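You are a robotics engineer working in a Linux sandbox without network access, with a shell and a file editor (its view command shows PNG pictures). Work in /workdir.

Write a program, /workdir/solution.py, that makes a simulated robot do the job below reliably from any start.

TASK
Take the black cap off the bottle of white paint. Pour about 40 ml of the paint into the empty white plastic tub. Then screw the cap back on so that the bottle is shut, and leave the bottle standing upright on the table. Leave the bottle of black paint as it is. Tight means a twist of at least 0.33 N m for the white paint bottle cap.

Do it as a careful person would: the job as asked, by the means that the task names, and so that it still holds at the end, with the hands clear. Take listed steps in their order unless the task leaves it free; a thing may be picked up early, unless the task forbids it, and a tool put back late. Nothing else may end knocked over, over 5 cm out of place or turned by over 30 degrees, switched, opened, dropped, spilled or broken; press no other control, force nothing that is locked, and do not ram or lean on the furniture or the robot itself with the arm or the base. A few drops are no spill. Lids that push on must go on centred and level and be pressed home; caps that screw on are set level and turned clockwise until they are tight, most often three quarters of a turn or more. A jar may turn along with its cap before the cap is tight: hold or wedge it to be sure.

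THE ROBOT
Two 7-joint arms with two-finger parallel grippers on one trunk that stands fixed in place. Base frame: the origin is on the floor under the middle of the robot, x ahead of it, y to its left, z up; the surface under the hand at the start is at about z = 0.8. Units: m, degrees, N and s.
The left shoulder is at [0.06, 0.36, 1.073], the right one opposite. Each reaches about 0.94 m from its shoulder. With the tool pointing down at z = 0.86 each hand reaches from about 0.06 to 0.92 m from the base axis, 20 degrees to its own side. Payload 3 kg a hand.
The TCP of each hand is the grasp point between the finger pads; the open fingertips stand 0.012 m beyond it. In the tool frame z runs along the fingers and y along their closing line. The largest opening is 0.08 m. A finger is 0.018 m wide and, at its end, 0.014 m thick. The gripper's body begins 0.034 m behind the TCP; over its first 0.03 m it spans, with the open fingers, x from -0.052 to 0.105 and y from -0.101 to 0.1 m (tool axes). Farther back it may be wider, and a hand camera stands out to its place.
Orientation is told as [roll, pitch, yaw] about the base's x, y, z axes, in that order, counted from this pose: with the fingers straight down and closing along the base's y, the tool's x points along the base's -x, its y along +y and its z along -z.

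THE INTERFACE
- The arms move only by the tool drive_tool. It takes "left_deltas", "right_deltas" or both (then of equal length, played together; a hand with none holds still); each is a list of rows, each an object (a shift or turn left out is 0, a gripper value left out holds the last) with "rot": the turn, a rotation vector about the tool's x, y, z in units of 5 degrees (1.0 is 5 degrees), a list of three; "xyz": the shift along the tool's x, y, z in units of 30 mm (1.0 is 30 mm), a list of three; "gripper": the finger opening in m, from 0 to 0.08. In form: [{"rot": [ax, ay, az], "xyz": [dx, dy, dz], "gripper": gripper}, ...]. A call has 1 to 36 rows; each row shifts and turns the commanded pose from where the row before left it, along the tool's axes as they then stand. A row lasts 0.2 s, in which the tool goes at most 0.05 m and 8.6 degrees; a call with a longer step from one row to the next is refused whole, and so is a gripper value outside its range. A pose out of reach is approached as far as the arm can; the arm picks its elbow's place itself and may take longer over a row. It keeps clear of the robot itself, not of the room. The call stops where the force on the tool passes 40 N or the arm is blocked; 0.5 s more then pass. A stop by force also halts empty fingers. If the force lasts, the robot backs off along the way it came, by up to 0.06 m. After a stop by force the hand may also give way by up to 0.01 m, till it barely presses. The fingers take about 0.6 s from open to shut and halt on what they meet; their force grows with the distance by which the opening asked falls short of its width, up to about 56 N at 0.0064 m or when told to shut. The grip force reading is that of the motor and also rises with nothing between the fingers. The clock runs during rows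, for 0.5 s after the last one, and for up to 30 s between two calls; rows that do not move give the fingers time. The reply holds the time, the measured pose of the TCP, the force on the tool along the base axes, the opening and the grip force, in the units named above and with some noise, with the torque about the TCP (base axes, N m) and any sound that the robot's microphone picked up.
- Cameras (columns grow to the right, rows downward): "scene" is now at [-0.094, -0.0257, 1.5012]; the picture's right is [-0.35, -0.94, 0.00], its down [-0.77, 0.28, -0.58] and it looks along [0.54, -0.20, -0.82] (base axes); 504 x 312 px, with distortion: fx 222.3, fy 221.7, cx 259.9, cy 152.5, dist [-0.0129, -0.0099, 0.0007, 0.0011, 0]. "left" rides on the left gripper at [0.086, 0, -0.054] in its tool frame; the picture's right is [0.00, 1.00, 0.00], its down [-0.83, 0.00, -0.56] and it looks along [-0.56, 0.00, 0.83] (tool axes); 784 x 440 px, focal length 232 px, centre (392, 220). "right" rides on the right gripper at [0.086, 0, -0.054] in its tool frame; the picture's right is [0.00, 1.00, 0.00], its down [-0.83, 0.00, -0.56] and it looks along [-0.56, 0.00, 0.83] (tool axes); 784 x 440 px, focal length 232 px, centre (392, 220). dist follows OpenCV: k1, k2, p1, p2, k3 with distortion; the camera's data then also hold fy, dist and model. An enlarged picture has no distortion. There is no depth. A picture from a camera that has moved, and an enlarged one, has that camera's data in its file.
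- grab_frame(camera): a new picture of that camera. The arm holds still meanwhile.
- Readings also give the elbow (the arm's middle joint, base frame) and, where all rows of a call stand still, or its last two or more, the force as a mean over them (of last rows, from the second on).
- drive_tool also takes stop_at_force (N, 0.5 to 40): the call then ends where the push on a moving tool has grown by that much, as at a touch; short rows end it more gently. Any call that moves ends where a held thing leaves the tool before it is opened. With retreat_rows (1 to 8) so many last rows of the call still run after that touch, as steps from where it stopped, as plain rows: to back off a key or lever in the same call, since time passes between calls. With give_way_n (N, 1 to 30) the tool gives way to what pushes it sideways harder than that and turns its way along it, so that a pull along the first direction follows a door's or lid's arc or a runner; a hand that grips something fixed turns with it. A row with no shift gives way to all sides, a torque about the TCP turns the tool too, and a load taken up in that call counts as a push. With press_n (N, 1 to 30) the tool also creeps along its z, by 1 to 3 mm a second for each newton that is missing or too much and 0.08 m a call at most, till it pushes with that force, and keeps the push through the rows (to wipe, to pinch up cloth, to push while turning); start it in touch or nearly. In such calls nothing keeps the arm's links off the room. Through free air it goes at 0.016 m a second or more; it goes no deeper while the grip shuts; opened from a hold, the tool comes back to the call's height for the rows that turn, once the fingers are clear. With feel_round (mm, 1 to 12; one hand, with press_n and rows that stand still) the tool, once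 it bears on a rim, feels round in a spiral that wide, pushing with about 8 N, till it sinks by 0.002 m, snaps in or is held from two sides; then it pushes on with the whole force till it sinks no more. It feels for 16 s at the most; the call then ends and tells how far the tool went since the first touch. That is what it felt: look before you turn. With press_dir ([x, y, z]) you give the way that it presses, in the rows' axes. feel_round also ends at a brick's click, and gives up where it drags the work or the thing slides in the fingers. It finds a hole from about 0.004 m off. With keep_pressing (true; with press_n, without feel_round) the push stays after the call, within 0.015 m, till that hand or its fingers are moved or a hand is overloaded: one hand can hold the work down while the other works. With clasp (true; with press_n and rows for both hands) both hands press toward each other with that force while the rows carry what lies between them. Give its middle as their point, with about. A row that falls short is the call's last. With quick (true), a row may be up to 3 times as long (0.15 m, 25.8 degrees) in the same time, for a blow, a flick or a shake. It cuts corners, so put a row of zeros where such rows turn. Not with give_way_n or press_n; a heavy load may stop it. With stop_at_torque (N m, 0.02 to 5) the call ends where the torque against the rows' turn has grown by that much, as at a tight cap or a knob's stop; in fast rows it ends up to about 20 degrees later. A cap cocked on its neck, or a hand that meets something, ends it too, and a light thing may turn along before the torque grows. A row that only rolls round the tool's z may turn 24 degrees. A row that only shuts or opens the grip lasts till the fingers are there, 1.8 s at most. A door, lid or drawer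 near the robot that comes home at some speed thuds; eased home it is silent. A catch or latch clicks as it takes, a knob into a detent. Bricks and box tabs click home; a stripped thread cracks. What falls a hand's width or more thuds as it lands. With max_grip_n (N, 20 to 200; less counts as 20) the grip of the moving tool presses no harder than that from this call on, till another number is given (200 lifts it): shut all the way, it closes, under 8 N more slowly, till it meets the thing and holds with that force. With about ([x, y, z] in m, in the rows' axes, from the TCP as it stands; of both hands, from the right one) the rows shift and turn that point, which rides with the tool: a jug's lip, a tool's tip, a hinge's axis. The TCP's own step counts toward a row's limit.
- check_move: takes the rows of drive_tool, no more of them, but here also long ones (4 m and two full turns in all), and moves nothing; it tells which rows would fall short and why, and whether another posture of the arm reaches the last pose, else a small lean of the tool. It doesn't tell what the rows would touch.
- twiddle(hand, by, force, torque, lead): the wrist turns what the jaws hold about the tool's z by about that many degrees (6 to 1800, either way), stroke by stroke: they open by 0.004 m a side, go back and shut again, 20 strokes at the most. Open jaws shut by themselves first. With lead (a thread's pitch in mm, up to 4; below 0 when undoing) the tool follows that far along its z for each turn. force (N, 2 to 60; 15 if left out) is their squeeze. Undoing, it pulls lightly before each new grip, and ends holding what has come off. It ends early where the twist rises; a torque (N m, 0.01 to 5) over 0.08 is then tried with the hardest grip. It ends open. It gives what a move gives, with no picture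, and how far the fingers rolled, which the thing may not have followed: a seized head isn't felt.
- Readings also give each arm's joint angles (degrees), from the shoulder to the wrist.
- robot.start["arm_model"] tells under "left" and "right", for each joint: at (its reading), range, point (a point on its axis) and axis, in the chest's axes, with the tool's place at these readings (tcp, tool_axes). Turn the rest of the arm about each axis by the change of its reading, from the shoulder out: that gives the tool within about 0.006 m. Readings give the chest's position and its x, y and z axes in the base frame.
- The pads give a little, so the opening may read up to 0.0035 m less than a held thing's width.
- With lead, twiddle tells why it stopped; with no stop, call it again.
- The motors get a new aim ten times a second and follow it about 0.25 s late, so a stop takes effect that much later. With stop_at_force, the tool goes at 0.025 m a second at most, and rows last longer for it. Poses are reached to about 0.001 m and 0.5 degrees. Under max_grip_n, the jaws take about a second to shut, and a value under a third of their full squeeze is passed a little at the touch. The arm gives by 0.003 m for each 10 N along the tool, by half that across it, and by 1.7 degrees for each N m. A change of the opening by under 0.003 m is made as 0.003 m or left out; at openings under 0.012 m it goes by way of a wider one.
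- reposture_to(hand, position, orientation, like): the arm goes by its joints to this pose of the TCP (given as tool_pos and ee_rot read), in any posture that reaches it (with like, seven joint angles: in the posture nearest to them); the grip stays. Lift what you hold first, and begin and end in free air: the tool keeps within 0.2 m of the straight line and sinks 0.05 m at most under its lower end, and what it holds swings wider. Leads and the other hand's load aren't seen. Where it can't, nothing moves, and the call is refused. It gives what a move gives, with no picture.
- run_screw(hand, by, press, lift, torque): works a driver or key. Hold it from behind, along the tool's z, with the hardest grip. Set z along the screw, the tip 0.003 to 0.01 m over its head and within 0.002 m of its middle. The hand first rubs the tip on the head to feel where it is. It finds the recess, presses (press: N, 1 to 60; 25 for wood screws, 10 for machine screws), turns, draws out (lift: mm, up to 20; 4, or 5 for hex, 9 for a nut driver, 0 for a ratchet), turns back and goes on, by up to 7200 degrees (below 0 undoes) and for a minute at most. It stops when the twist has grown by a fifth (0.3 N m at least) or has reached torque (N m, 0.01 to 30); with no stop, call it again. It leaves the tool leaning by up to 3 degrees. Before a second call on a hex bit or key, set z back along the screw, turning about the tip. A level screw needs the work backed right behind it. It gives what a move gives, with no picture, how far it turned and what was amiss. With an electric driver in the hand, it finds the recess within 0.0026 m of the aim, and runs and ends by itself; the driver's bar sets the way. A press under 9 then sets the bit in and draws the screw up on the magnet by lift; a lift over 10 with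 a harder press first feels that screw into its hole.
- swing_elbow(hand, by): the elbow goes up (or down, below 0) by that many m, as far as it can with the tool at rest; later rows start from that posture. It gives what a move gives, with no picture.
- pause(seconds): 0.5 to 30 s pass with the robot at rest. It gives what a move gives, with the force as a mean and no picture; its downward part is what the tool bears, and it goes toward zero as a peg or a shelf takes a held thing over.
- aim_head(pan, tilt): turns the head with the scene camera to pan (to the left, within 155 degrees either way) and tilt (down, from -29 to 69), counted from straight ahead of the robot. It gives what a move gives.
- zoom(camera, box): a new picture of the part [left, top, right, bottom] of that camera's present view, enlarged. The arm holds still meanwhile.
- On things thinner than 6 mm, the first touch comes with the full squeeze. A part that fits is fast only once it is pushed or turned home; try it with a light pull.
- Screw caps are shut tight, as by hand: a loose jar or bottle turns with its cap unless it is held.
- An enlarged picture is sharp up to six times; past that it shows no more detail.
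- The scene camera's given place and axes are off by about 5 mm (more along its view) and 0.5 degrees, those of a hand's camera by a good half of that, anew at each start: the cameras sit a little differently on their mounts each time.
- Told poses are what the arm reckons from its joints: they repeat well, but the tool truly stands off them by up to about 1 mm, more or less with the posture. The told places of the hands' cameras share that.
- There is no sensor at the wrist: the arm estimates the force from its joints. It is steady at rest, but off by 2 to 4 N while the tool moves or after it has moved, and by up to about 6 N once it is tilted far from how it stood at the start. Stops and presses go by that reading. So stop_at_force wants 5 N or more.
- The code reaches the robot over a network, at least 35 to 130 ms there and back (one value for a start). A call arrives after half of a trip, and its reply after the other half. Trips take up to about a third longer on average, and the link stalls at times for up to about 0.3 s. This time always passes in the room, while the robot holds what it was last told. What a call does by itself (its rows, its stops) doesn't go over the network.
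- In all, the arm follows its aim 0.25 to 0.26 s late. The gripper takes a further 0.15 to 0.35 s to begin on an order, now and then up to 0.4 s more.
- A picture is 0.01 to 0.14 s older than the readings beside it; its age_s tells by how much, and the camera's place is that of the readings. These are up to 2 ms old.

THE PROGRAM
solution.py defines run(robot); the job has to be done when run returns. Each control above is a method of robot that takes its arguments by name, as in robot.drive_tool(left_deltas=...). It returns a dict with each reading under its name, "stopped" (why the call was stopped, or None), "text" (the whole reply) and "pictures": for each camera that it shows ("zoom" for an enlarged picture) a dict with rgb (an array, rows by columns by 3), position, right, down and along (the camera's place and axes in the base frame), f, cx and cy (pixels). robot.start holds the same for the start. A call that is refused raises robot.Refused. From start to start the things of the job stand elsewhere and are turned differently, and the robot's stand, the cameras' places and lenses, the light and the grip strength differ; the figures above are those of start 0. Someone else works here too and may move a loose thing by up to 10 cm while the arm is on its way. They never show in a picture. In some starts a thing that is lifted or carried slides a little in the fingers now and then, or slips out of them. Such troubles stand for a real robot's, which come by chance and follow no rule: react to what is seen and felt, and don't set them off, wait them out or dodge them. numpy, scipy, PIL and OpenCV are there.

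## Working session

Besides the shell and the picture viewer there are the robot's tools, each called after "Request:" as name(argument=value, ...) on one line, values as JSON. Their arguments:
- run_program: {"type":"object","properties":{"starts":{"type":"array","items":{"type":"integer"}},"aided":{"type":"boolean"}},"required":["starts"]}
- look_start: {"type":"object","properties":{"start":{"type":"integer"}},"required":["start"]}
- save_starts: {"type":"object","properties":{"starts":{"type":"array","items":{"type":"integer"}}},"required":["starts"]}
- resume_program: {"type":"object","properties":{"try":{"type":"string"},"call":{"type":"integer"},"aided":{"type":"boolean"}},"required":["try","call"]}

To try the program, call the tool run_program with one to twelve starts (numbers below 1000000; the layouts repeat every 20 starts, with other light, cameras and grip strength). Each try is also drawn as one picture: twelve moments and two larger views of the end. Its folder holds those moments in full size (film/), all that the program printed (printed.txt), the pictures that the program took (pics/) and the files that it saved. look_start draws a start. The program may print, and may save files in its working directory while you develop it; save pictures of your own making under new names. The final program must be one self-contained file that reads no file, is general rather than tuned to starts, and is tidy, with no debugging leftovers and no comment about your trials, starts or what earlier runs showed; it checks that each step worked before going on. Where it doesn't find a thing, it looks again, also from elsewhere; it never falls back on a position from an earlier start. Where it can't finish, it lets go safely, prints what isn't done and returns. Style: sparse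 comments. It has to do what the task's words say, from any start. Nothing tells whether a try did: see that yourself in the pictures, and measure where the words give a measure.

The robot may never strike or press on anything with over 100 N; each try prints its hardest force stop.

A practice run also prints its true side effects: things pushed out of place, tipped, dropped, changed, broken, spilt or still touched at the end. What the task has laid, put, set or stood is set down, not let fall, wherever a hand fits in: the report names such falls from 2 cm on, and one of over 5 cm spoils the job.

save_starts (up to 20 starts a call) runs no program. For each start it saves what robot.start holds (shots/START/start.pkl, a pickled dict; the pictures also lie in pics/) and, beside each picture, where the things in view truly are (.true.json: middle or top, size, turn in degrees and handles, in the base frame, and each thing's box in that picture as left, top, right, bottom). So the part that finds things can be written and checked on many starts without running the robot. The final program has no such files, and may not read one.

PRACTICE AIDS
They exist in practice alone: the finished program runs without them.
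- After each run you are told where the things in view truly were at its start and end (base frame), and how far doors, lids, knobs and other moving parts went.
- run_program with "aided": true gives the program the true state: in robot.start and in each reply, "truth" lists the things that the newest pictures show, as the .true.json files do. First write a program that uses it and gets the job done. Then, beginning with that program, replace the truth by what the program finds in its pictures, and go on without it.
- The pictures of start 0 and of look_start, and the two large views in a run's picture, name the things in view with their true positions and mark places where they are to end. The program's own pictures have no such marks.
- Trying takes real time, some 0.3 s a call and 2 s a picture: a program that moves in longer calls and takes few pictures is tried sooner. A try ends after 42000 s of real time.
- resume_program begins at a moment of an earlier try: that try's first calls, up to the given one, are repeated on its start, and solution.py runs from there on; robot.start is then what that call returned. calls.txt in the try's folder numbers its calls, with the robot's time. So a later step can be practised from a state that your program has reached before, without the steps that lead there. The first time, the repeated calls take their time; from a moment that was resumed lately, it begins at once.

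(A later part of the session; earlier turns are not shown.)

View /tmp/m0.png

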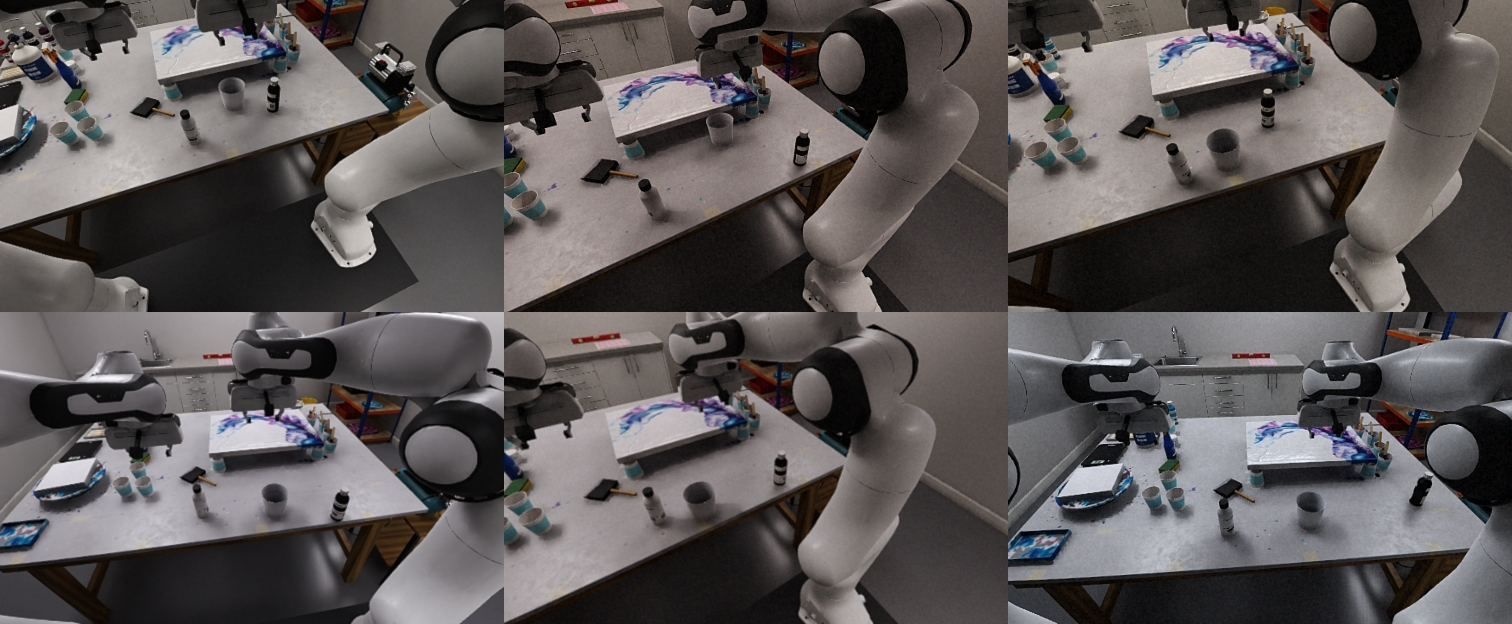

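View /tmp/m1.png

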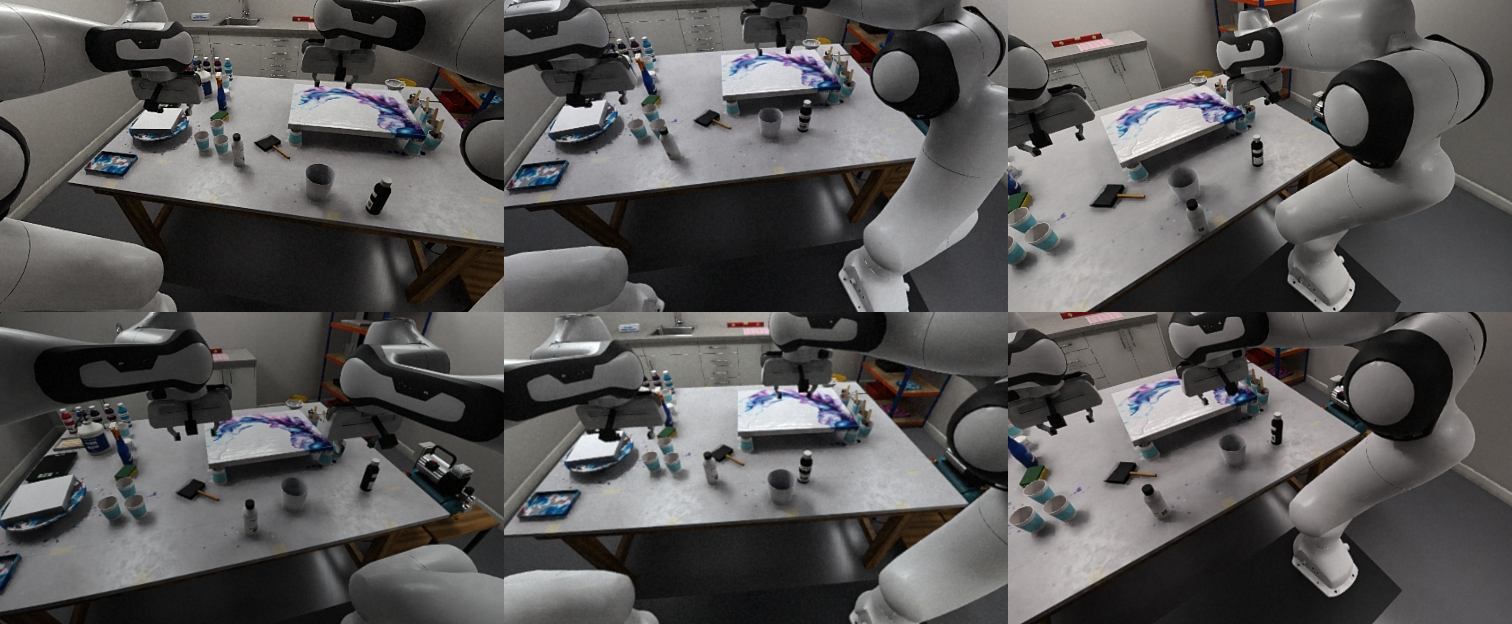

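View /tmp/m2.png

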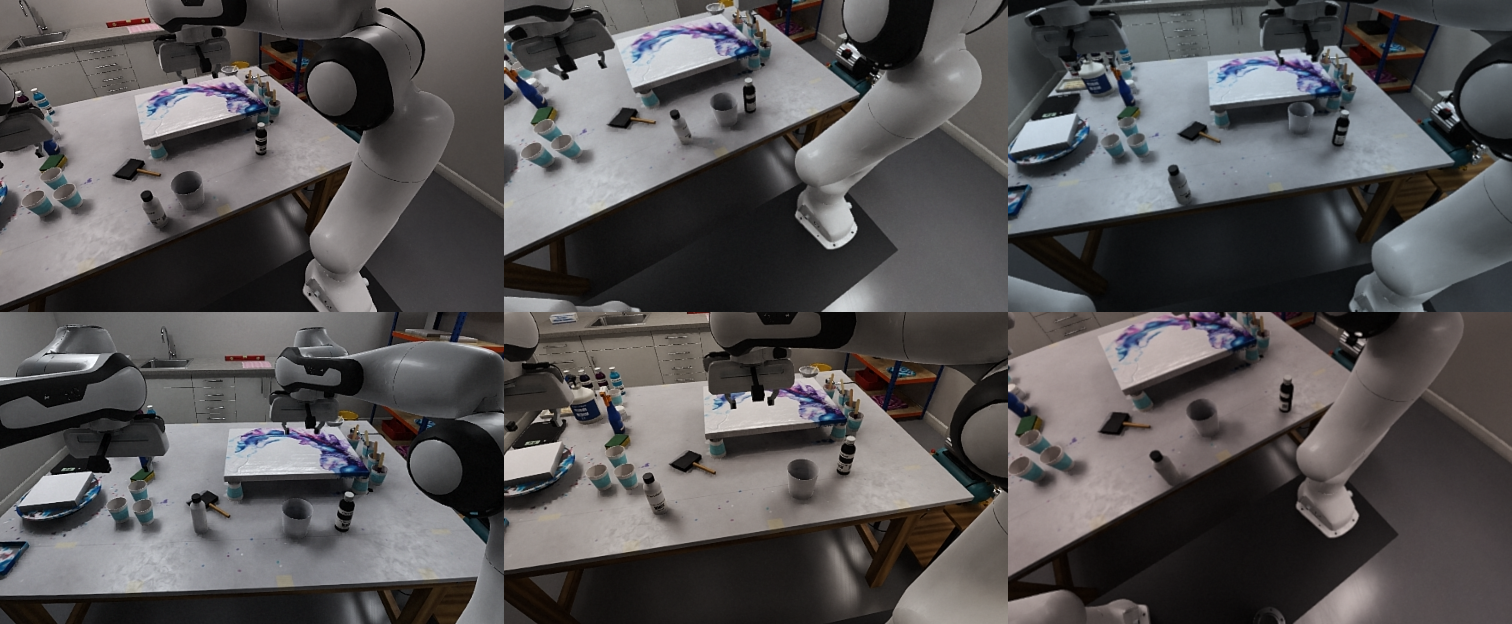

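View /workdir/shots/0/pics/000_right.png

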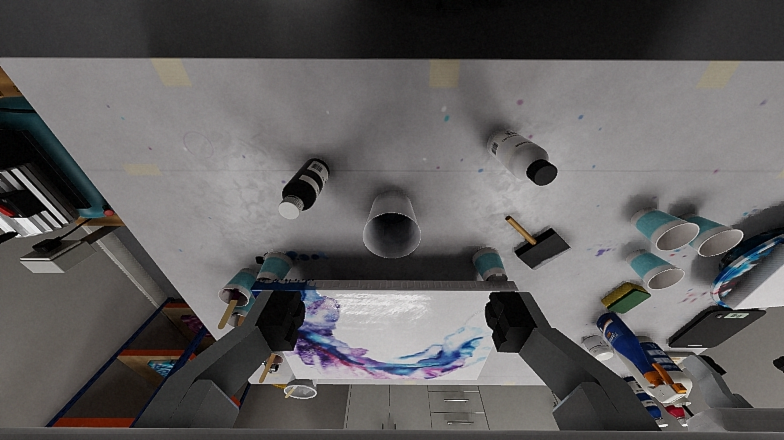

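```bash
mkdir -p /workdir/dev && cd /workdir && cat > dev/base.py <<'EOF'
import numpy as np
import cv2
from scipy.spatial.transform import Rotation as Rot

R_DOWN = np.diag([-1.0, 1.0, -1.0])
UP = np.array([0.0, 0.0, 1.0])

def unit(v):
    v = np.asarray(v, float)
    return v / np.linalg.norm(v)

def turn(axis, deg):
    return Rot.from_rotvec(unit(axis) * np.radians(deg)).as_matrix()

def from_rpy(rpy):
    return Rot.from_euler('xyz', rpy, degrees=True).as_matrix() @ R_DOWN

def to_rpy(R):
    import warnings
    with warnings.catch_warnings():
        warnings.simplefilter('ignore')
        return Rot.from_matrix(R @ R_DOWN.T).as_euler('xyz', degrees=True).tolist()

def rotvec(R):
    return Rot.from_matrix(R).as_rotvec()

def project(pic, P):
    d = np.asarray(P, float) - pic['position']
    z = d @ pic['along']
    x, y = d @ pic['right'] / z, d @ pic['down'] / z
    if pic.get('dist') is not None:
        k1, k2, p1, p2, k3 = pic['dist']
        r2 = x*x+y*y
        k = 1+k1*r2+k2*r2**2+k3*r2**3
        x, y = x*k+2*p1*x*y+p2*(r2+2*x*x), y*k+p1*(r2+2*y*y)+2*p2*x*y
    return np.stack([pic['cx']+pic['f']*x, pic['cy']+pic.get('fy', pic['f'])*y], -1)

class Bot:
    def __init__(s, robot):
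        s.r = robot; s.last = robot.start
    def call(s, name, **kw):
        s.last = getattr(s.r, name)(**kw)
        if s.last.get('stopped'): print('STOP', name, s.last['stopped'])
        return s.last
    def pose(s, h):
        return np.array(s.last[h+'_tool_pos']), from_rpy(s.last[h+'_ee_rot'])
    def rows(s, p0, R0, p1, R1, step=0.03, ang=7.0, n=None):
        w = rotvec(R0.T @ R1)
        n = n or max(1, int(np.ceil(max(np.linalg.norm(p1-p0)/step, np.degrees(np.linalg.norm(w))/ang))))
        out = []
        for i in range(n):
            R = R0 @ Rot.from_rotvec(w*i/n).as_matrix()
            out.append({'xyz': (R.T @ (p1-p0)/n/0.03).tolist(), 'rot': (np.degrees(w)/n/5).tolist()})
        return out
    def move(s, h, p=None, R=None, step=0.03, ang=7.0, grip=None, **kw):
        p0, R0 = s.pose(h)
        p = p0 if p is None else np.asarray(p, float); R = R0 if R is None else R
        rows = s.rows(p0, R0, p, R, step, ang)
        if grip is not None: rows[0]['gripper'] = grip
        for i in range(0, len(rows), 36):
            r = s.call('drive_tool', **{h+'_deltas': rows[i:i+36]}, **kw)
            if r['stopped']: break
        p1, R1 = s.pose(h)
        print('move', h, 'err mm', np.round((p1-p)*1000,1), 'deg %.2f' % np.degrees(np.linalg.norm(rotvec(R1.T@R))), 'F', r[h+'_contact_force'], 'q', r[h+'_joint angles'], 't', r['time_s'])
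        return r
    def grip(s, h, w, **kw):
        r = s.call('drive_tool', **{h+'_deltas': [{'gripper': w}]}, **kw)
        print('grip', h, r[h+'_gripper_width'], r[h+'_grasp_force'], 'F', r[h+'_contact_force'], r[h+'_torque'])
        return r
    def frame(s, cam):
        return s.r.grab_frame(camera=cam)['pictures'][cam]
    def zoom(s, cam, box):
        return s.r.zoom(camera=cam, box=[int(b) for b in box])['pictures']['zoom']
    def zoom_at(s, cam, pic, P, half):
        c = project(pic, P)
        return s.zoom(cam, [c[0]-half, c[1]-half, c[0]+half, c[1]+half])
def thing(rep, name):
    T = rep['truth']
    T = T['things'] if isinstance(T, dict) else T
    for t in T:
        if t['name'] == name: return t
EOF
cat > dev/e1.py <<'EOF'
def run(robot):
    b = Bot(robot)
    print(robot.start['truth'])
    B = np.array(thing(robot.start, 'white paint bottle')['centre']); T = np.array(thing(robot.start, 'used mixing tub')['centre'])
    sc = robot.start['pictures']['scene']
    z = b.zoom_at('scene', sc, B, 30); print({k:(v.shape if k=='rgb' else v) for k,v in z.items()})
    z = b.zoom_at('scene', sc, T, 30)
    r = b.move('right', [T[0]-0.02, T[1], 1.05])
    print(r['text']); print(r.keys(), r['pictures'].keys())
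    pic = b.frame('right')
    z = b.zoom_at('right', pic, T, 80); print({k:(v.shape if k=='rgb' else v) for k,v in z.items()})
    b.move('right', [T[0]-0.02, T[1]-0.1, 1.2])
    r = b.move('left', [B[0], B[1], 1.05])
    pic = b.frame('left')
    z = b.zoom_at('left', pic, B, 70)
    r = b.move('left', [B[0], B[1], 0.951])
    pic = b.frame('left')
    r = robot.pause(seconds=2); print(r['text'])
    b.grip('left', 0.0)
    r = robot.pause(seconds=2); print(r['text'])
    r = b.move('left', [B[0], B[1], 1.0])
    for i in range(3):
        r = robot.pause(seconds=2); print(r['text'])
    pic = b.frame('left')
    z = b.zoom_at('scene', sc, B+[0,0,0.05], 30)
    r = b.move('left', [B[0], B[1], 0.951])
    b.grip('left', 0.08)
    r = b.move('left', [B[0], B[1], 1.05])
EOF
cat dev/base.py dev/e1.py > solution.py
```

```text
(no output)
```

Request:
run_program(starts=[0], aided=true)

```text
start 0: the program ran to its end; ended at 27 s after 23 calls; force stops 0; side effects: none; picture: runs/002_start0/film.png
truly, at the start (base frame, m): white paint bottle middle [0.521, 0.023, 0.878], turned -103.0 degrees; used mixing tub middle [0.668, -0.184, 0.854], turned 22.0 degrees; black paint bottle middle [0.579, -0.338, 0.878], turned 132.0 degrees; white paint bottle cap middle [0.521, 0.023, 0.951], turned -103.0 degrees; black paint bottle cap middle [0.579, -0.338, 0.951], turned 132.0 degrees; foam brush middle [0.725, 0.124, 0.809], turned -130.0 degrees; foam brush head middle [0.785, 0.194, 0.811]; upturned paper cup middle [0.822, 0.064, 0.839], turned 87.0 degrees; empty paper cup middle [0.69, 0.4, 0.839], turned -90.0 degrees
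truly, at the end (base frame, m): white paint bottle middle [0.522, 0.023, 0.878], turned -103.0 degrees; used mixing tub middle [0.668, -0.184, 0.854], turned 22.0 degrees; black paint bottle middle [0.579, -0.338, 0.878], turned 132.0 degrees; white paint bottle cap middle [0.522, 0.023, 0.951], turned -103.0 degrees; black paint bottle cap middle [0.579, -0.338, 0.951], turned 132.0 degrees; foam brush middle [0.725, 0.124, 0.809], turned -130.0 degrees; upturned paper cup middle [0.822, 0.064, 0.839], turned 87.0 degrees; foam brush head middle [0.785, 0.194, 0.811]
ipper_width: 0.0302
left_grasp_force: 56.2
left_joint angles: [23.3, 8.6, 13.3, 118.9, -2.5, 52.8, 37.9]
left_elbow: [0.169, 0.2928, 1.373]
right_tool_pos: [0.6469, -0.2837, 1.2006]
right_ee_rot: [0.0, 0.1, 0.0]
right_contact_force: [-0.7, -0.1, 0.7]
right_mean force: [-0.58, 0.1, 0.75]
right_torque: [0.04, -0.07, 0.24]
right_gripper_width: 0.0799
right_grasp_force: 0.1
right_joint angles: [4.0, 5.5, 3.7, 92.6, -0.4, 82.0, 7.7]
right_elbow: [0.172, -0.347, 1.3798]
chest position: [-0.0001, 0.0001, 1.0731]
chest axes: [[1.0, 0.0, 0.0], [0.0, 1.0, 0.0], [0.0, 0.0, 1.0]]
head pan, tilt: [-20.2, 54.6]
time_s: 20.9
left_tool_pos: [0.521, 0.0231, 0.9995]
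left_ee_rot: [0.0, 0.0, 0.0]
left_contact_force: [-4.1, 1.3, -2.1]
left_mean force: [-4.14, 1.33, -2.09]
left_torque: [-0.06, -0.38, 0.04]
left_gripper_width: 0.0302
left_grasp_force: 55.5
left_joint angles: [23.3, 8.6, 13.3, 118.9, -2.4, 52.8, 37.9]
left_elbow: [0.169, 0.2928, 1.373]
right_tool_pos: [0.6469, -0.2837, 1.2006]
right_ee_rot: [0.0, 0.1, 0.0]
right_contact_force: [-0.6, 0.0, 0.8]
right_mean force: [-0.61, 0.1, 0.74]
right_torque: [0.03, -0.06, 0.23]
right_gripper_width: 0.0799
right_grasp_force: 0.0
right_joint angles: [4.0, 5.5, 3.7, 92.6, -0.4, 82.0, 7.7]
right_elbow: [0.172, -0.347, 1.3798]
chest position: [-0.0001, 0.0001, 1.0731]
chest axes: [[1.0, 0.0, 0.0], [0.0, 1.0, 0.0], [0.0, 0.0, 1.0]]
head pan, tilt: [-20.2, 54.6]
time_s: 23.5
left_tool_pos: [0.521, 0.0231, 0.9995]
left_ee_rot: [0.0, 0.0, 0.0]
left_contact_force: [-4.2, 1.4, -2.0]
left_mean force: [-4.15, 1.35, -2.11]
left_torque: [-0.08, -0.4, 0.04]
left_gripper_width: 0.0302
left_grasp_force: 55.7
left_joint angles: [23.3, 8.6, 13.3, 118.9, -2.4, 52.8, 37.9]
left_elbow: [0.169, 0.2928, 1.373]
right_tool_pos: [0.6469, -0.2837, 1.2006]
right_ee_rot: [0.0, 0.1, 0.0]
right_contact_force: [-0.6, 0.1, 0.6]
right_mean force: [-0.58, 0.12, 0.72]
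right_torque: [0.01, -0.06, 0.24]
right_gripper_width: 0.0799
right_grasp_force: 0.1
right_joint angles: [4.0, 5.5, 3.7, 92.6, -0.4, 82.0, 7.7]
right_elbow: [0.172, -0.347, 1.3798]
chest position: [-0.0001, 0.0001, 1.0731]
chest axes: [[1.0, 0.0, 0.0], [0.0, 1.0, 0.0], [0.0, 0.0, 1.0]]
head pan, tilt: [-20.2, 54.6]
move left err mm [ 0.2 -0.4  0.4] deg 0.10 F [-3.0, -0.4, 0.5] q [23.5, 12.8, 13.0, 121.2, -3.9, 46.4, 38.8] t 24.5
grip left 0.0799 0.0 F [-2.5, -0.3, 1.2] [0.02, -0.42, 0.18]
move left err mm [-0.1  0.3 -0.5] deg 0.00 F [-2.5, 1.2, 1.8] q [22.9, 5.2, 13.5, 115.4, -1.4, 59.5, 37.1] t 27.4
```

```bash
cd /workdir/runs/002_start0; ls . pics film; cat calls.txt | cut -c1-150; grep -E "^move|^grip|left_mean|dict_keys|\{'" printed.txt | cut -c1-2500
```

```text
.:
calls.txt
film
film.png
pics
printed.txt
solution.py

film:
00_0s.png
01_0s.png
02_7s.png
03_7s.png
04_12s.png
05_12s.png
06_18s.png
07_18s.png
08_23s.png
09_23s.png
10_27s.png
11_27s.png

pics:
000_left.json
000_left.png
000_right.json
000_right.png
000_scene.json
000_scene.png
001_zoom.json
001_zoom.png
002_zoom.json
002_zoom.png
004_right.json
004_right.png
005_zoom.json
005_zoom.png
009_left.json
009_left.png
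010_zoom.json
010_zoom.png
012_left.json
012_left.png
023_left.json
023_left.png
024_zoom.json
024_zoom.png
1 0.1 s zoom
2 0.1 s zoom
3 2.3 s drive_tool
4 2.4 s grab_frame
5 2.4 s zoom
6 4.4 s drive_tool
7 6.5 s drive_tool
8 6.6 s grab_frame
9 6.6 s zoom
10 8.0 s drive_tool
11 8.0 s grab_frame
12 10.6 s pause
13 12.3 s drive_tool
14 14.9 s pause
15 15.8 s drive_tool
16 18.4 s pause
17 20.9 s pause
18 23.5 s pause
19 23.5 s grab_frame
20 23.6 s zoom
21 24.5 s drive_tool
22 26.1 s drive_tool
23 27.4 s drive_tool
[{'name': 'white paint bottle', 'centre': [0.521, 0.023, 0.878], 'size': [0.052, 0.052, 0.156], 'yaw': -103.0, 'tilt': 0, 'foot_top_z': [0.8, 0.956]}, {'name': 'used mixing tub', 'centre': [0.668, -0.184, 0.854], 'size': [0.11, 0.107, 0.108], 'yaw': 22.0, 'tilt': 0, 'foot_top_z': [0.8, 0.908]}, {'name': 'black paint bottle', 'centre': [0.579, -0.338, 0.878], 'size': [0.052, 0.052, 0.156], 'yaw': 132.0, 'tilt': 0, 'foot_top_z': [0.8, 0.956]}, {'name': 'white paint bottle cap', 'centre': [0.521, 0.023, 0.951], 'size': [0.031, 0.031, 0.016], 'yaw': -103.0, 'tilt': 0, 'foot_top_z': [0.943, 0.959]}, {'name': 'black paint bottle cap', 'centre': [0.579, -0.338, 0.951], 'size': [0.031, 0.031, 0.016], 'yaw': 132.0, 'tilt': 0, 'foot_top_z': [0.943, 0.959]}, {'name': 'foam brush', 'centre': [0.725, 0.124, 0.809], 'size': [0.107, 0.014, 0.014], 'yaw': -130.0, 'tilt': 2, 'foot_top_z': [0.8, 0.817]}, {'name': 'foam brush head', 'centre': [0.785, 0.194, 0.811], 'corners': [[0.845, 0.209, 0.811], [0.79, 0.256, 0.811], [0.722, 0.198, 0.81], [0.799, 0.133, 0.81]], 'top_z': 0.821}, {'name': 'upturned paper cup', 'centre': [0.822, 0.064, 0.839], 'size': [0.07, 0.069, 0.078], 'yaw': 87.0, 'tilt': 180, 'foot_top_z': [0.8, 0.878]}, {'name': 'empty paper cup', 'centre': [0.69, 0.4, 0.839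], 'size': [0.07, 0.069, 0.078], 'yaw': -90.0, 'tilt': 0, 'foot_top_z': [0.8, 0.878]}]
{'position': array([-0.094 , -0.0257,  1.5012]), 'right': array([-0.345 , -0.9386,  0.    ]), 'down': array([-0.7652,  0.2813, -0.5791]), 'along': array([ 0.5436, -0.1998, -0.8152]), 'f': 1149.2, 'cx': 609.9, 'cy': 289.2, 'age_s': 0.019, 'rgb': (313, 504, 3)}
move right err mm [ 0.1 -0.3  0.1] deg 0.10 F [-0.7, 0.3, 0.6] q [9.6, 12.5, 7.6, 105.4, -1.9, 62.3, 17.9] t 2.3
dict_keys(['stopped', 'text', 'time_s', 'left_tool_pos', 'left_ee_rot', 'left_contact_force', 'left_torque', 'left_gripper_width', 'left_grasp_force', 'left_joint angles', 'left_elbow', 'right_tool_pos', 'right_ee_rot', 'right_contact_force', 'right_torque', 'right_gripper_width', 'right_grasp_force', 'right_joint angles', 'right_elbow', "right joints allow a turn about the tool's z of", 'chest position', 'chest axes', 'head pan, tilt', 'truth', 'pictures']) dict_keys([])
{'position': array([ 0.5615, -0.1852,  1.1044]), 'right': array([ 1.1e-03,  1.0e+00, -4.0e-04]), 'down': array([ 8.284e-01, -8.000e-04,  5.602e-01]), 'along': array([ 0.5602, -0.001 , -0.8284]), 'f': 637.1, 'cx': 389.2, 'cy': 346.5, 'age_s': 0.028, 'rgb': (440, 784, 3)}
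move right err mm [-1.3  0.2 -0.7] deg 0.10 F [-0.9, 0.0, 0.3] q [3.9, 5.4, 3.7, 92.8, -0.3, 81.9, 7.6] t 4.4
move left err mm [-0.6 -0.2  0.2] deg 0.10 F [-2.9, 2.4, 1.1] q [23.3, 5.2, 13.3, 115.4, -1.5, 59.6, 37.3] t 6.5
move left err mm [-0.6 -0.4  0.3] deg 0.10 F [-1.8, 0.8, 2.1] q [23.6, 12.7, 12.9, 121.3, -3.9, 46.4, 38.9] t 8.0
left_mean force: [-1.77, 0.71, 1.67]
grip left 0.0302 55.2 F [-1.8, 0.6, 1.7] [-0.06, -0.19, 0.22]
left_mean force: [-1.75, 0.57, 1.69]
move left err mm [-0.1  0.3 -0.3] deg 0.10 F [-3.9, 1.8, -2.2] q [23.2, 8.6, 13.3, 118.9, -2.4, 52.9, 37.8] t 15.8
left_mean force: [-4.14, 1.39, -2.08]
left_mean force: [-4.14, 1.33, -2.09]
left_mean force: [-4.15, 1.35, -2.11]
move left err mm [ 0.2 -0.4  0.4] deg 0.10 F [-3.0, -0.4, 0.5] q [23.5, 12.8, 13.0, 121.2, -3.9, 46.4, 38.8] t 24.5
grip left 0.0799 0.0 F [-2.5, -0.3, 1.2] [0.02, -0.42, 0.18]
move left err mm [-0.1  0.3 -0.5] deg 0.00 F [-2.5, 1.2, 1.8] q [22.9, 5.2, 13.5, 115.4, -1.4, 59.5, 37.1] t 27.4
```

View /workdir/runs/002_start0/film.png

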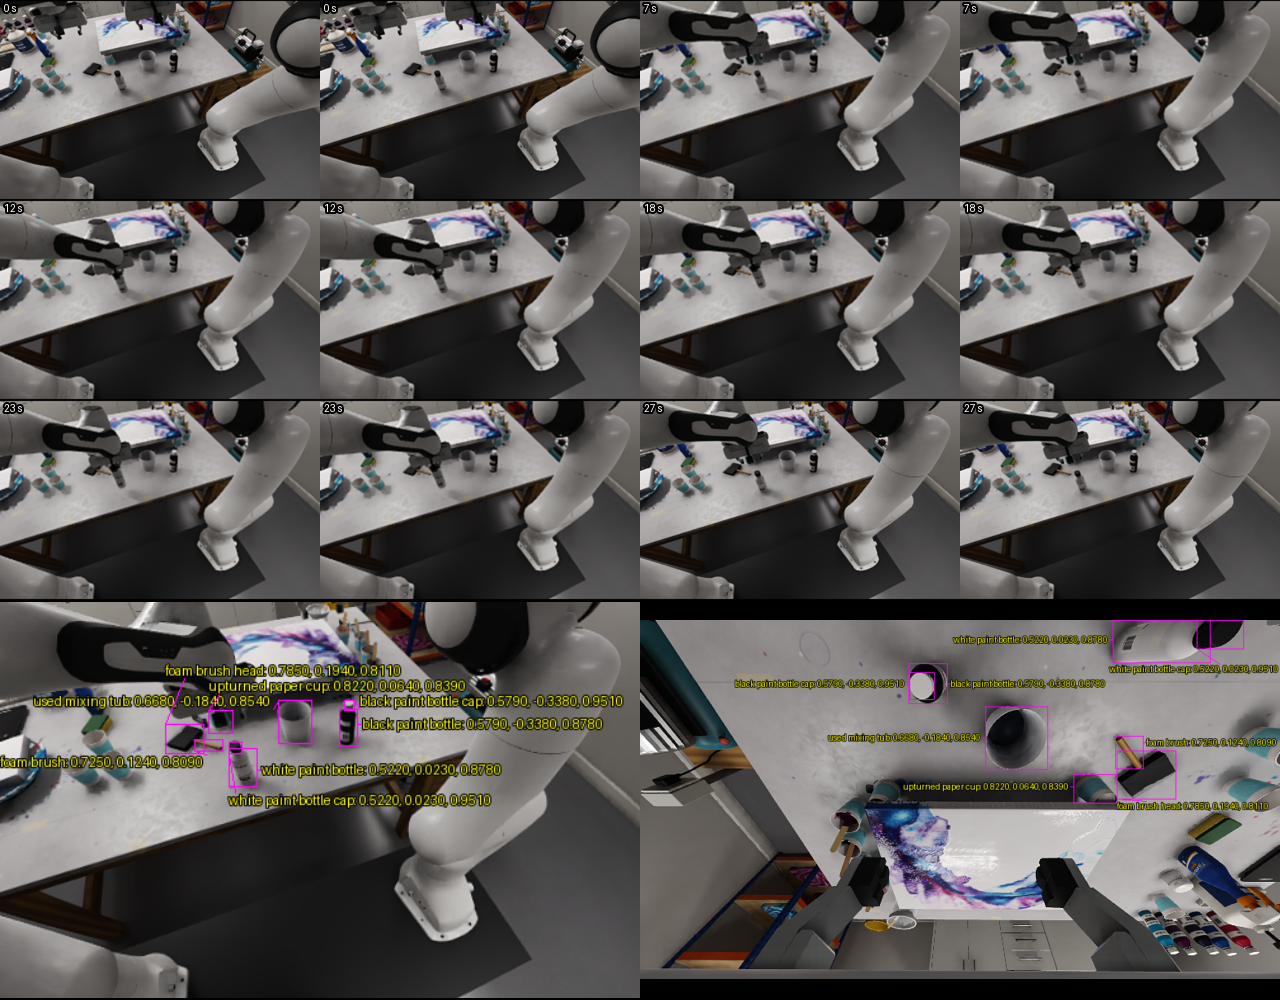

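```bash
cd /workdir; cat > dev/mont.py <<'EOF'
import sys
from PIL import Image
out=sys.argv[1]; cols=int(sys.argv[2]); sc=float(sys.argv[3]); fs=sys.argv[4:]
ims=[Image.open(f).convert('RGB') for f in fs]
ims=[i.resize((int(i.width*sc),int(i.height*sc)),Image.LANCZOS) for i in ims]
w=max(i.width for i in ims);h=max(i.height for i in ims)
M=Image.new('RGB',(w*cols,h*((len(ims)+cols-1)//cols)))
for k,i in enumerate(ims): M.paste(i,((k%cols)*w,(k//cols)*h))
M.save(out)
EOF
cd runs/002_start0/pics; python3 /workdir/dev/mont.py /tmp/a.png 2 1 001_zoom.png 002_zoom.png 005_zoom.png 010_zoom.png 009_left.png 023_left.png
```

```text
(no output)
```

View /tmp/a.png

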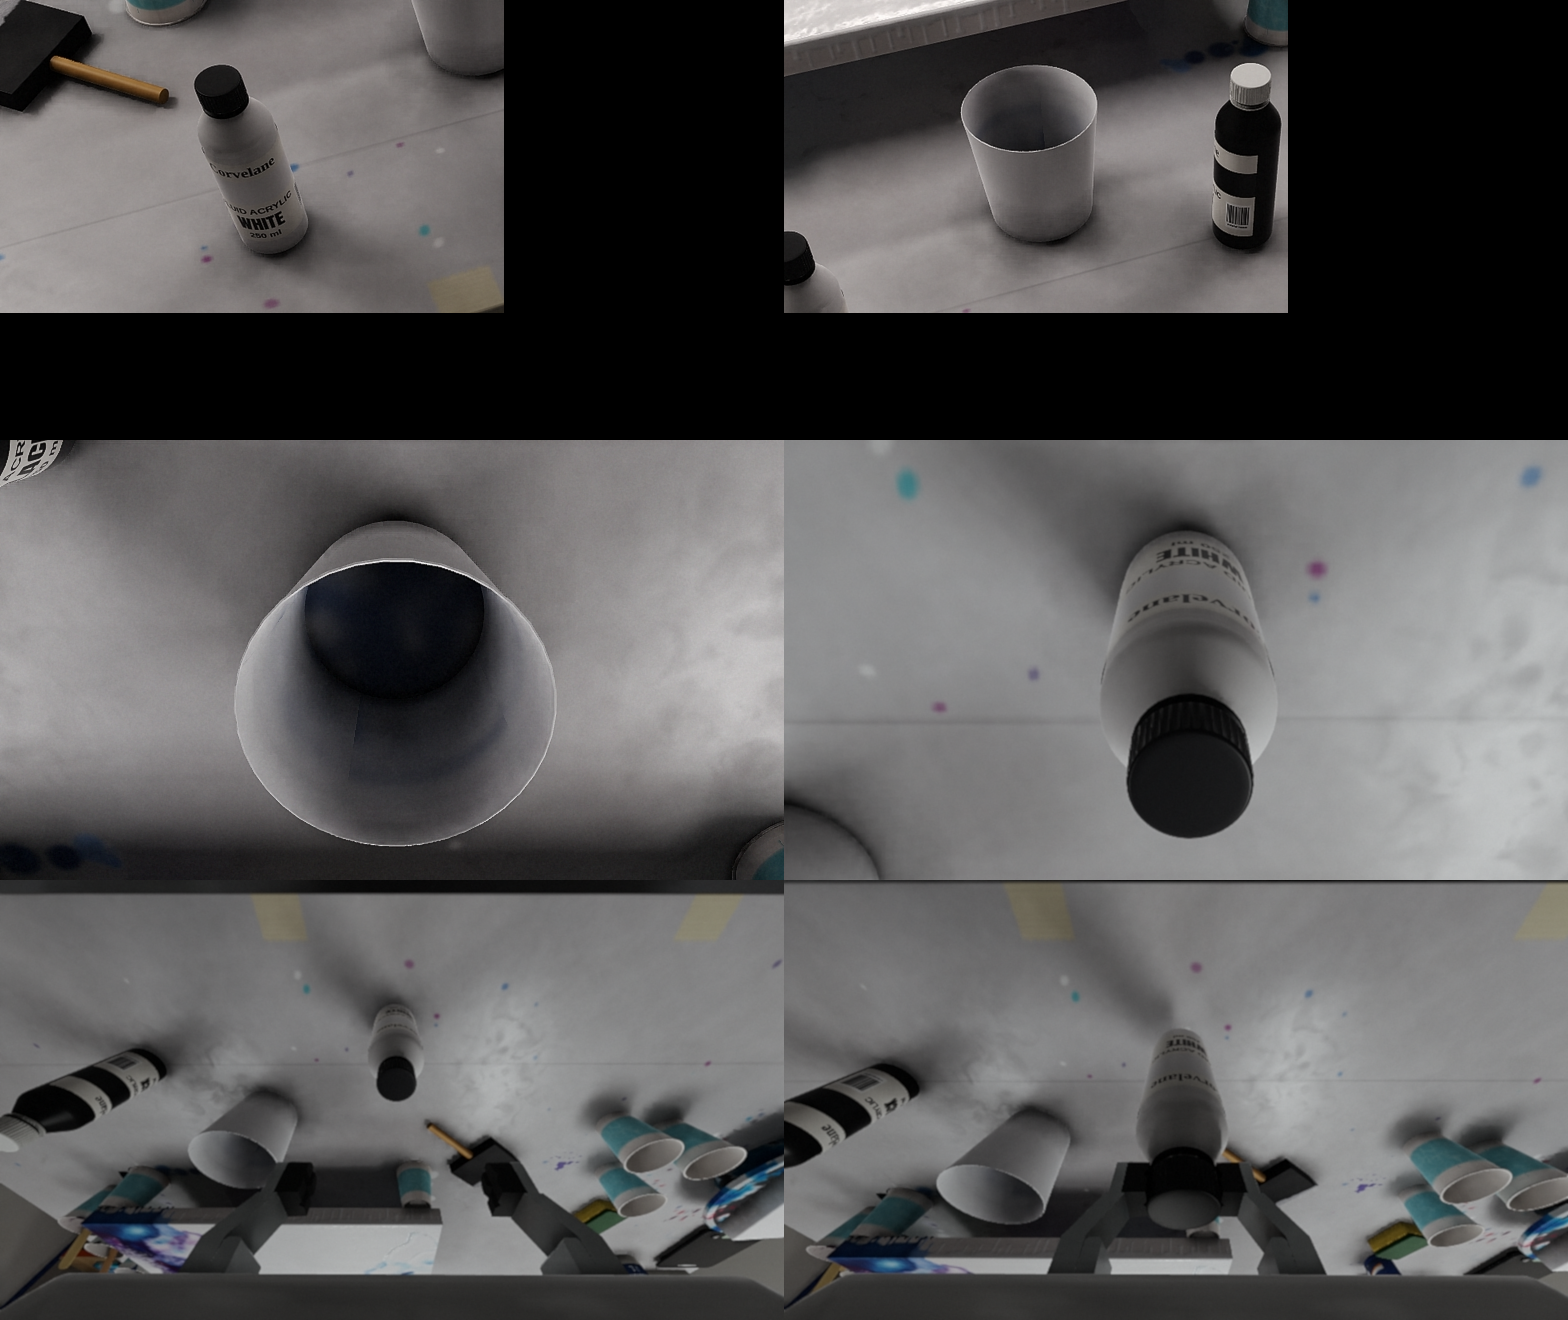

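```bash
cd /workdir && cat > dev/kin.py <<'EOF'
class Arm:
    def __init__(s, start, hand):
        m = start['arm_model'][hand]
        A, o = np.array(start['chest axes'], float).T, np.array(start['chest position'])
        s.at = np.array(m['at']); s.lo, s.hi = np.array(m['range'], float).T
        s.point = np.array(m['point']) @ A.T + o
        s.axis = np.array([unit(A @ a) for a in m['axis']])
        s.tcp = A @ m['tcp'] + o
        s.R = Rot.from_matrix(A @ np.array(m['tool_axes']).T).as_matrix()
    def fk(s, q):
        turns = Rot.from_rotvec(s.axis*np.radians(q - s.at)[:, None]).as_matrix()
        R, t = np.eye(3), np.zeros(3); P, A = [], []
        for p, a, T in zip(s.point, s.axis, turns):
            P.append(R@p+t); A.append(R@a)
            t = t + R@(p - T@p); R = R@T
        return R@s.tcp+t, R@s.R, np.array(P), np.array(A)
    def ik(s, p, R, q, margin=5, it=80, centre=0.0):
        q = np.array(q, float)
        for k in range(it):
            pc, Rc, P, A = s.fk(q)
            e = np.r_[p-pc, 0.3*rotvec(R@Rc.T)]
            J = np.r_[np.cross(A, pc-P).T, 0.3*A.T]
            Ji = J.T @ np.linalg.inv(J@J.T+1e-4*np.eye(6))
            dq = np.degrees(Ji@e)
            if centre and k < it-15:
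                u = (2*q-s.lo-s.hi)/(s.hi-s.lo)
                dq += (np.eye(7)-Ji@J) @ (-centre*u**3*200/(s.hi-s.lo))
            elif np.linalg.norm(e) < 2e-4: break
            dq *= min(1, 15/ (np.abs(dq).max()+1e-9))
            q = np.clip(q+dq, s.lo+margin, s.hi-margin)
        return q, np.linalg.norm(e)
def side_grip(heading, tilt=0.0):
    """hand level along heading, camera below; tilt pitches it down"""
    return turn(UP, heading) @ turn([0, 1, 0], tilt-90) @ R_DOWN
EOF
cat > /tmp/t.py <<'EOF'
exec(open('/workdir/dev/base.py').read()); exec(open('/workdir/dev/kin.py').read())
import pickle
np.set_printoptions(precision=3, suppress=True, linewidth=150)
st=pickle.load(open('/workdir/shots/0/start.pkl','rb'))
a=Arm(st,'right')
for P in [(0.5,0,1.08),(0.45,-0.05,1.08),(0.55,-0.05,1.08)]:
  for hd in [45,60,75,90]:
    q=a.at.copy()
    for t in range(90,-1,-15):
        q,e=a.ik(np.array(P),side_grip(hd,t),q,centre=20)
    f=a.fk(q)
    print(P,hd,np.round(q),'%.4f'%e,'elbow',f[2][3],'wrist',f[2][5])
print()
for P in [(0.49,-0.06),(0.5,-0.33),(0.77,-0.33),(0.75,-0.1)]:
  for hd in [0,30,60,90,120]:
    q=a.at.copy(); out=[]
    for t in [100,80,60,40,20,0]:
        d=turn(UP,hd)@[1,0,0]
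        p=np.array([*P,1.08-0.12*np.sin(np.radians(t))])-0.1*d
        q,e=a.ik(p,side_grip(hd,t),q,centre=20)
        if t in (80,40,0): out.append('%s %.3f'%(np.round(q).astype(int),e))
    print(P,hd,*out)
EOF
python3 /tmp/t.py
```

```text
(0.5, 0, 1.08) 45 [ -30.  -19.   68.  146.  159.   51. -156.] 0.0628 elbow [ 0.033 -0.257  1.382] wrist [ 0.328 -0.123  1.16 ]
(0.5, 0, 1.08) 60 [  -3.   -7.   35.  145.  146.   56. -155.] 0.0001 elbow [ 0.089 -0.314  1.395] wrist [ 0.364 -0.161  1.16 ]
(0.5, 0, 1.08) 75 [  22.   -2.    5.  142.  124.   64. -147.] 0.0001 elbow [ 0.121 -0.328  1.392] wrist [ 0.401 -0.188  1.154]
(0.5, 0, 1.08) 90 [  16.    3.    6.  136.  107.   76. -141.] 0.0001 elbow [ 0.153 -0.325  1.384] wrist [ 0.445 -0.207  1.149]
(0.45, -0.05, 1.08) 45 [  -6.  -27.   45.  159.  159.   53. -154.] 0.0535 elbow [-0.024 -0.292  1.381] wrist [ 0.276 -0.171  1.159]
(0.45, -0.05, 1.08) 60 [   9.  -19.   21.  158.  144.   60. -152.] 0.0001 elbow [ 0.026 -0.335  1.397] wrist [ 0.311 -0.209  1.158]
(0.45, -0.05, 1.08) 75 [  35.  -13.  -12.  154.  120.   65. -148.] 0.0001 elbow [ 0.074 -0.371  1.399] wrist [ 0.352 -0.238  1.155]
(0.45, -0.05, 1.08) 90 [  34.   -7.  -17.  147.  103.   78. -143.] 0.0001 elbow [ 0.107 -0.356  1.396] wrist [ 0.397 -0.257  1.15 ]
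(0.55, -0.05, 1.08) 45 [ -39.  -13.   68.  144.  159.   54. -155.] 0.0021 elbow [ 0.075 -0.274  1.388] wrist [ 0.377 -0.17   1.16 ]
(0.55, -0.05, 1.08) 60 [  11.   -3.   12.  142.  135.   59. -152.] 0.0001 elbow [ 0.12  -0.33   1.393] wrist [ 0.411 -0.209  1.158]
(0.55, -0.05, 1.08) 75 [  15.    2.    3.  137.  116.   69. -144.] 0.0001 elbow [ 0.147 -0.333  1.387] wrist [ 0.446 -0.237  1.151]
(0.55, -0.05, 1.08) 90 [   1.    8.   13.  130.   99.   80. -139.] 0.0000 elbow [ 0.183 -0.339  1.375] wrist [ 0.492 -0.257  1.146]

(0.49, -0.06) 0 [  0 -14  45 151   6  33  40] 0.000 [-21 -61  89 158  66  14  14] 0.000 [-23 -90 104 159  75  -5  28] 0.000
(0.49, -0.06) 30 [ 12 -16  26 156  12  29  -2] 0.000 [-17 -43  71 159 126  18 -86] 0.000 [ -19  -83   84  168  159   37 -100] 0.113
(0.49, -0.06) 60 [ 16 -13  13 153  15  32 -43] 0.000 [  11  -22   18  159   99   30 -118] 0.000 [  32  -28  -19  165  124   57 -153] 0.000
(0.49, -0.06) 90 [ 18  -5   5 143  15  39 -79] 0.000 [  18   -7   -6  144   66   54 -125] 0.000 [  17   -3  -18  143   89   90 -141] 0.000
(0.49, -0.06) 120 [  13    5    9  129   12   48 -107] 0.000 [  -7   12   17  119   44   76 -131] 0.000 [ -33   25   38  112   60  101 -132] 0.000
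(0.5, -0.33) 0 [ -8 -33  17 169  15  32  -5] 0.014 [-16 -44  48 169 130   6 -93] 0.025 [ -8 -94 120 169 159  18 -53] 0.236
(0.5, -0.33) 30 [ 19 -31 -28 167 -14  34 -25] 0.000 [ 34 -67 -83 169 -79  17  -3] 0.077 [  42  -92 -108  167 -129   -3   22] 0.000
(0.5, -0.33) 60 [ 15 -20 -27 157   1  38 -72] 0.000 [   0  -22  -25  157   55   52 -123] 0.000 [   3  -16  -42  154   76   87 -140] 0.000
(0.5, -0.33) 90 [  16   -8  -28  144    9   45 -108] 0.000 [   8    1  -34  132   45   79 -138] 0.000 [ -26   12  -11  123   64  116 -142] 0.000
(0.5, -0.33) 120 [   9    3  -18  132   11   53 -136] 0.000 [ -27   18    8  108   28   95 -146] 0.000 [ -59   40   42   94   38  121 -128] 0.000
(0.77, -0.33) 0 [  9  14  -6 120   2  36   2] 0.000 [ 19  11 -15 141   3 -22   2] 0.000 [ 31  16 -27 152   5 -28   6] 0.313
(0.77, -0.33) 30 [ -2  16  -1 116   9  39 -39] 0.000 [ -11    9    9  125   89   23 -112] 0.000 [ -18    5    7  132  130   59 -149] 0.000
(0.77, -0.33) 60 [ -9  24   3 103  11  49 -73] 0.000 [ -35   22   23  109   55   50 -111] 0.000 [ -55   28   38  109   84   72 -132] 0.000
(0.77, -0.33) 90 [-16  37  10  82   4  63 -99] 0.000 [ -31   45   21   70   34   82 -114] 0.000 [ -38   56   26   61   62  102 -113] 0.000
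(0.77, -0.33) 120 [ -14   54   15   52   -4   81 -124] 0.000 [ -23   75   41   22    1  116 -117] 0.074 [-32  89  83  22   5 127 -91] 0.111
(0.75, -0.1) 0 [ 32  20  -8 112  -2  40  26] 0.000 [ 89  32 -62 132  19  -9  22] 0.000 [ 99  71 -78 135  24 -28  54] 0.069
(0.75, -0.1) 30 [ 12  18   7 114   0  38 -11] 0.000 [-33  23  57 134  21 -18 -40] 0.000 [-52  64  78 141  -9 -28 -58] 0.200
(0.75, -0.1) 60 [  4  23  10 106   4  44 -49] 0.000 [ -15   18   29  117   68   30 -107] 0.000 [ -37   19   43  120  108   58 -143] 0.000
(0.75, -0.1) 90 [  1  34  12  88   4  57 -81] 0.000 [ -20   36   29   90   39   60 -107] 0.000 [ -32   43   38   88   68   78 -122] 0.000
(0.75, -0.1) 120 [   3   50   13   60   -1   74 -108] 0.000 [ -13   69   44   37    6   99 -106] 0.024 [-24  86  81  37   8 106 -92] 0.047
```

```bash
cd /workdir && cat > dev/e2.py <<'EOF'
def run(robot):
    b = Bot(robot)
    B = np.array(thing(robot.start, 'white paint bottle')['centre']); T = np.array(thing(robot.start, 'used mixing tub')['centre'])
    ar = Arm(robot.start, 'right')
    S = np.array([0.5, 0.0, 1.08]); Rr = side_grip(90)
    pre = S - 0.12*Rr[:, 2]
    q, e = ar.ik(pre, Rr, [16, 3, 6, 136, 107, 76, -141], centre=20)
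    r = b.call('reposture_to', hand='right', position=pre.tolist(), orientation=to_rpy(Rr), like=q.tolist())
    print(q, r['right_joint angles'], r['right_tool_pos'], r['right_ee_rot'], r['time_s'])
    b.move('right', pre, Rr)
    b.move('left', [B[0], B[1], 1.05], R_DOWN)
    b.move('left', [B[0], B[1], 0.951], R_DOWN)
    b.grip('left', 0.0)
    b.move('left', [B[0], B[1], 1.171], R_DOWN)
    b.move('left', S+[0, 0, 0.091], R_DOWN)
    b.frame('right'); b.frame('scene')
    print(thing(b.call('pause', seconds=1), 'white paint bottle'))
    b.move('right', S, Rr)
    b.grip('right', 0.0, max_grip_n=40)
    b.frame('right'); b.frame('left')
    r = b.call('twiddle', hand='left', by=-900, force=40, torque=1.5, lead=-3)
    print(r['text'])
    print(thing(r, 'white paint bottle'), thing(r, 'white paint bottle cap'))
    b.frame('left')
    sc = b.frame('scene')
    b.zoom_at('scene', sc, S+[0,0,0.05], 30)
EOF
cat dev/base.py dev/kin.py dev/e2.py > solution.py
```

```text
(no output)
```

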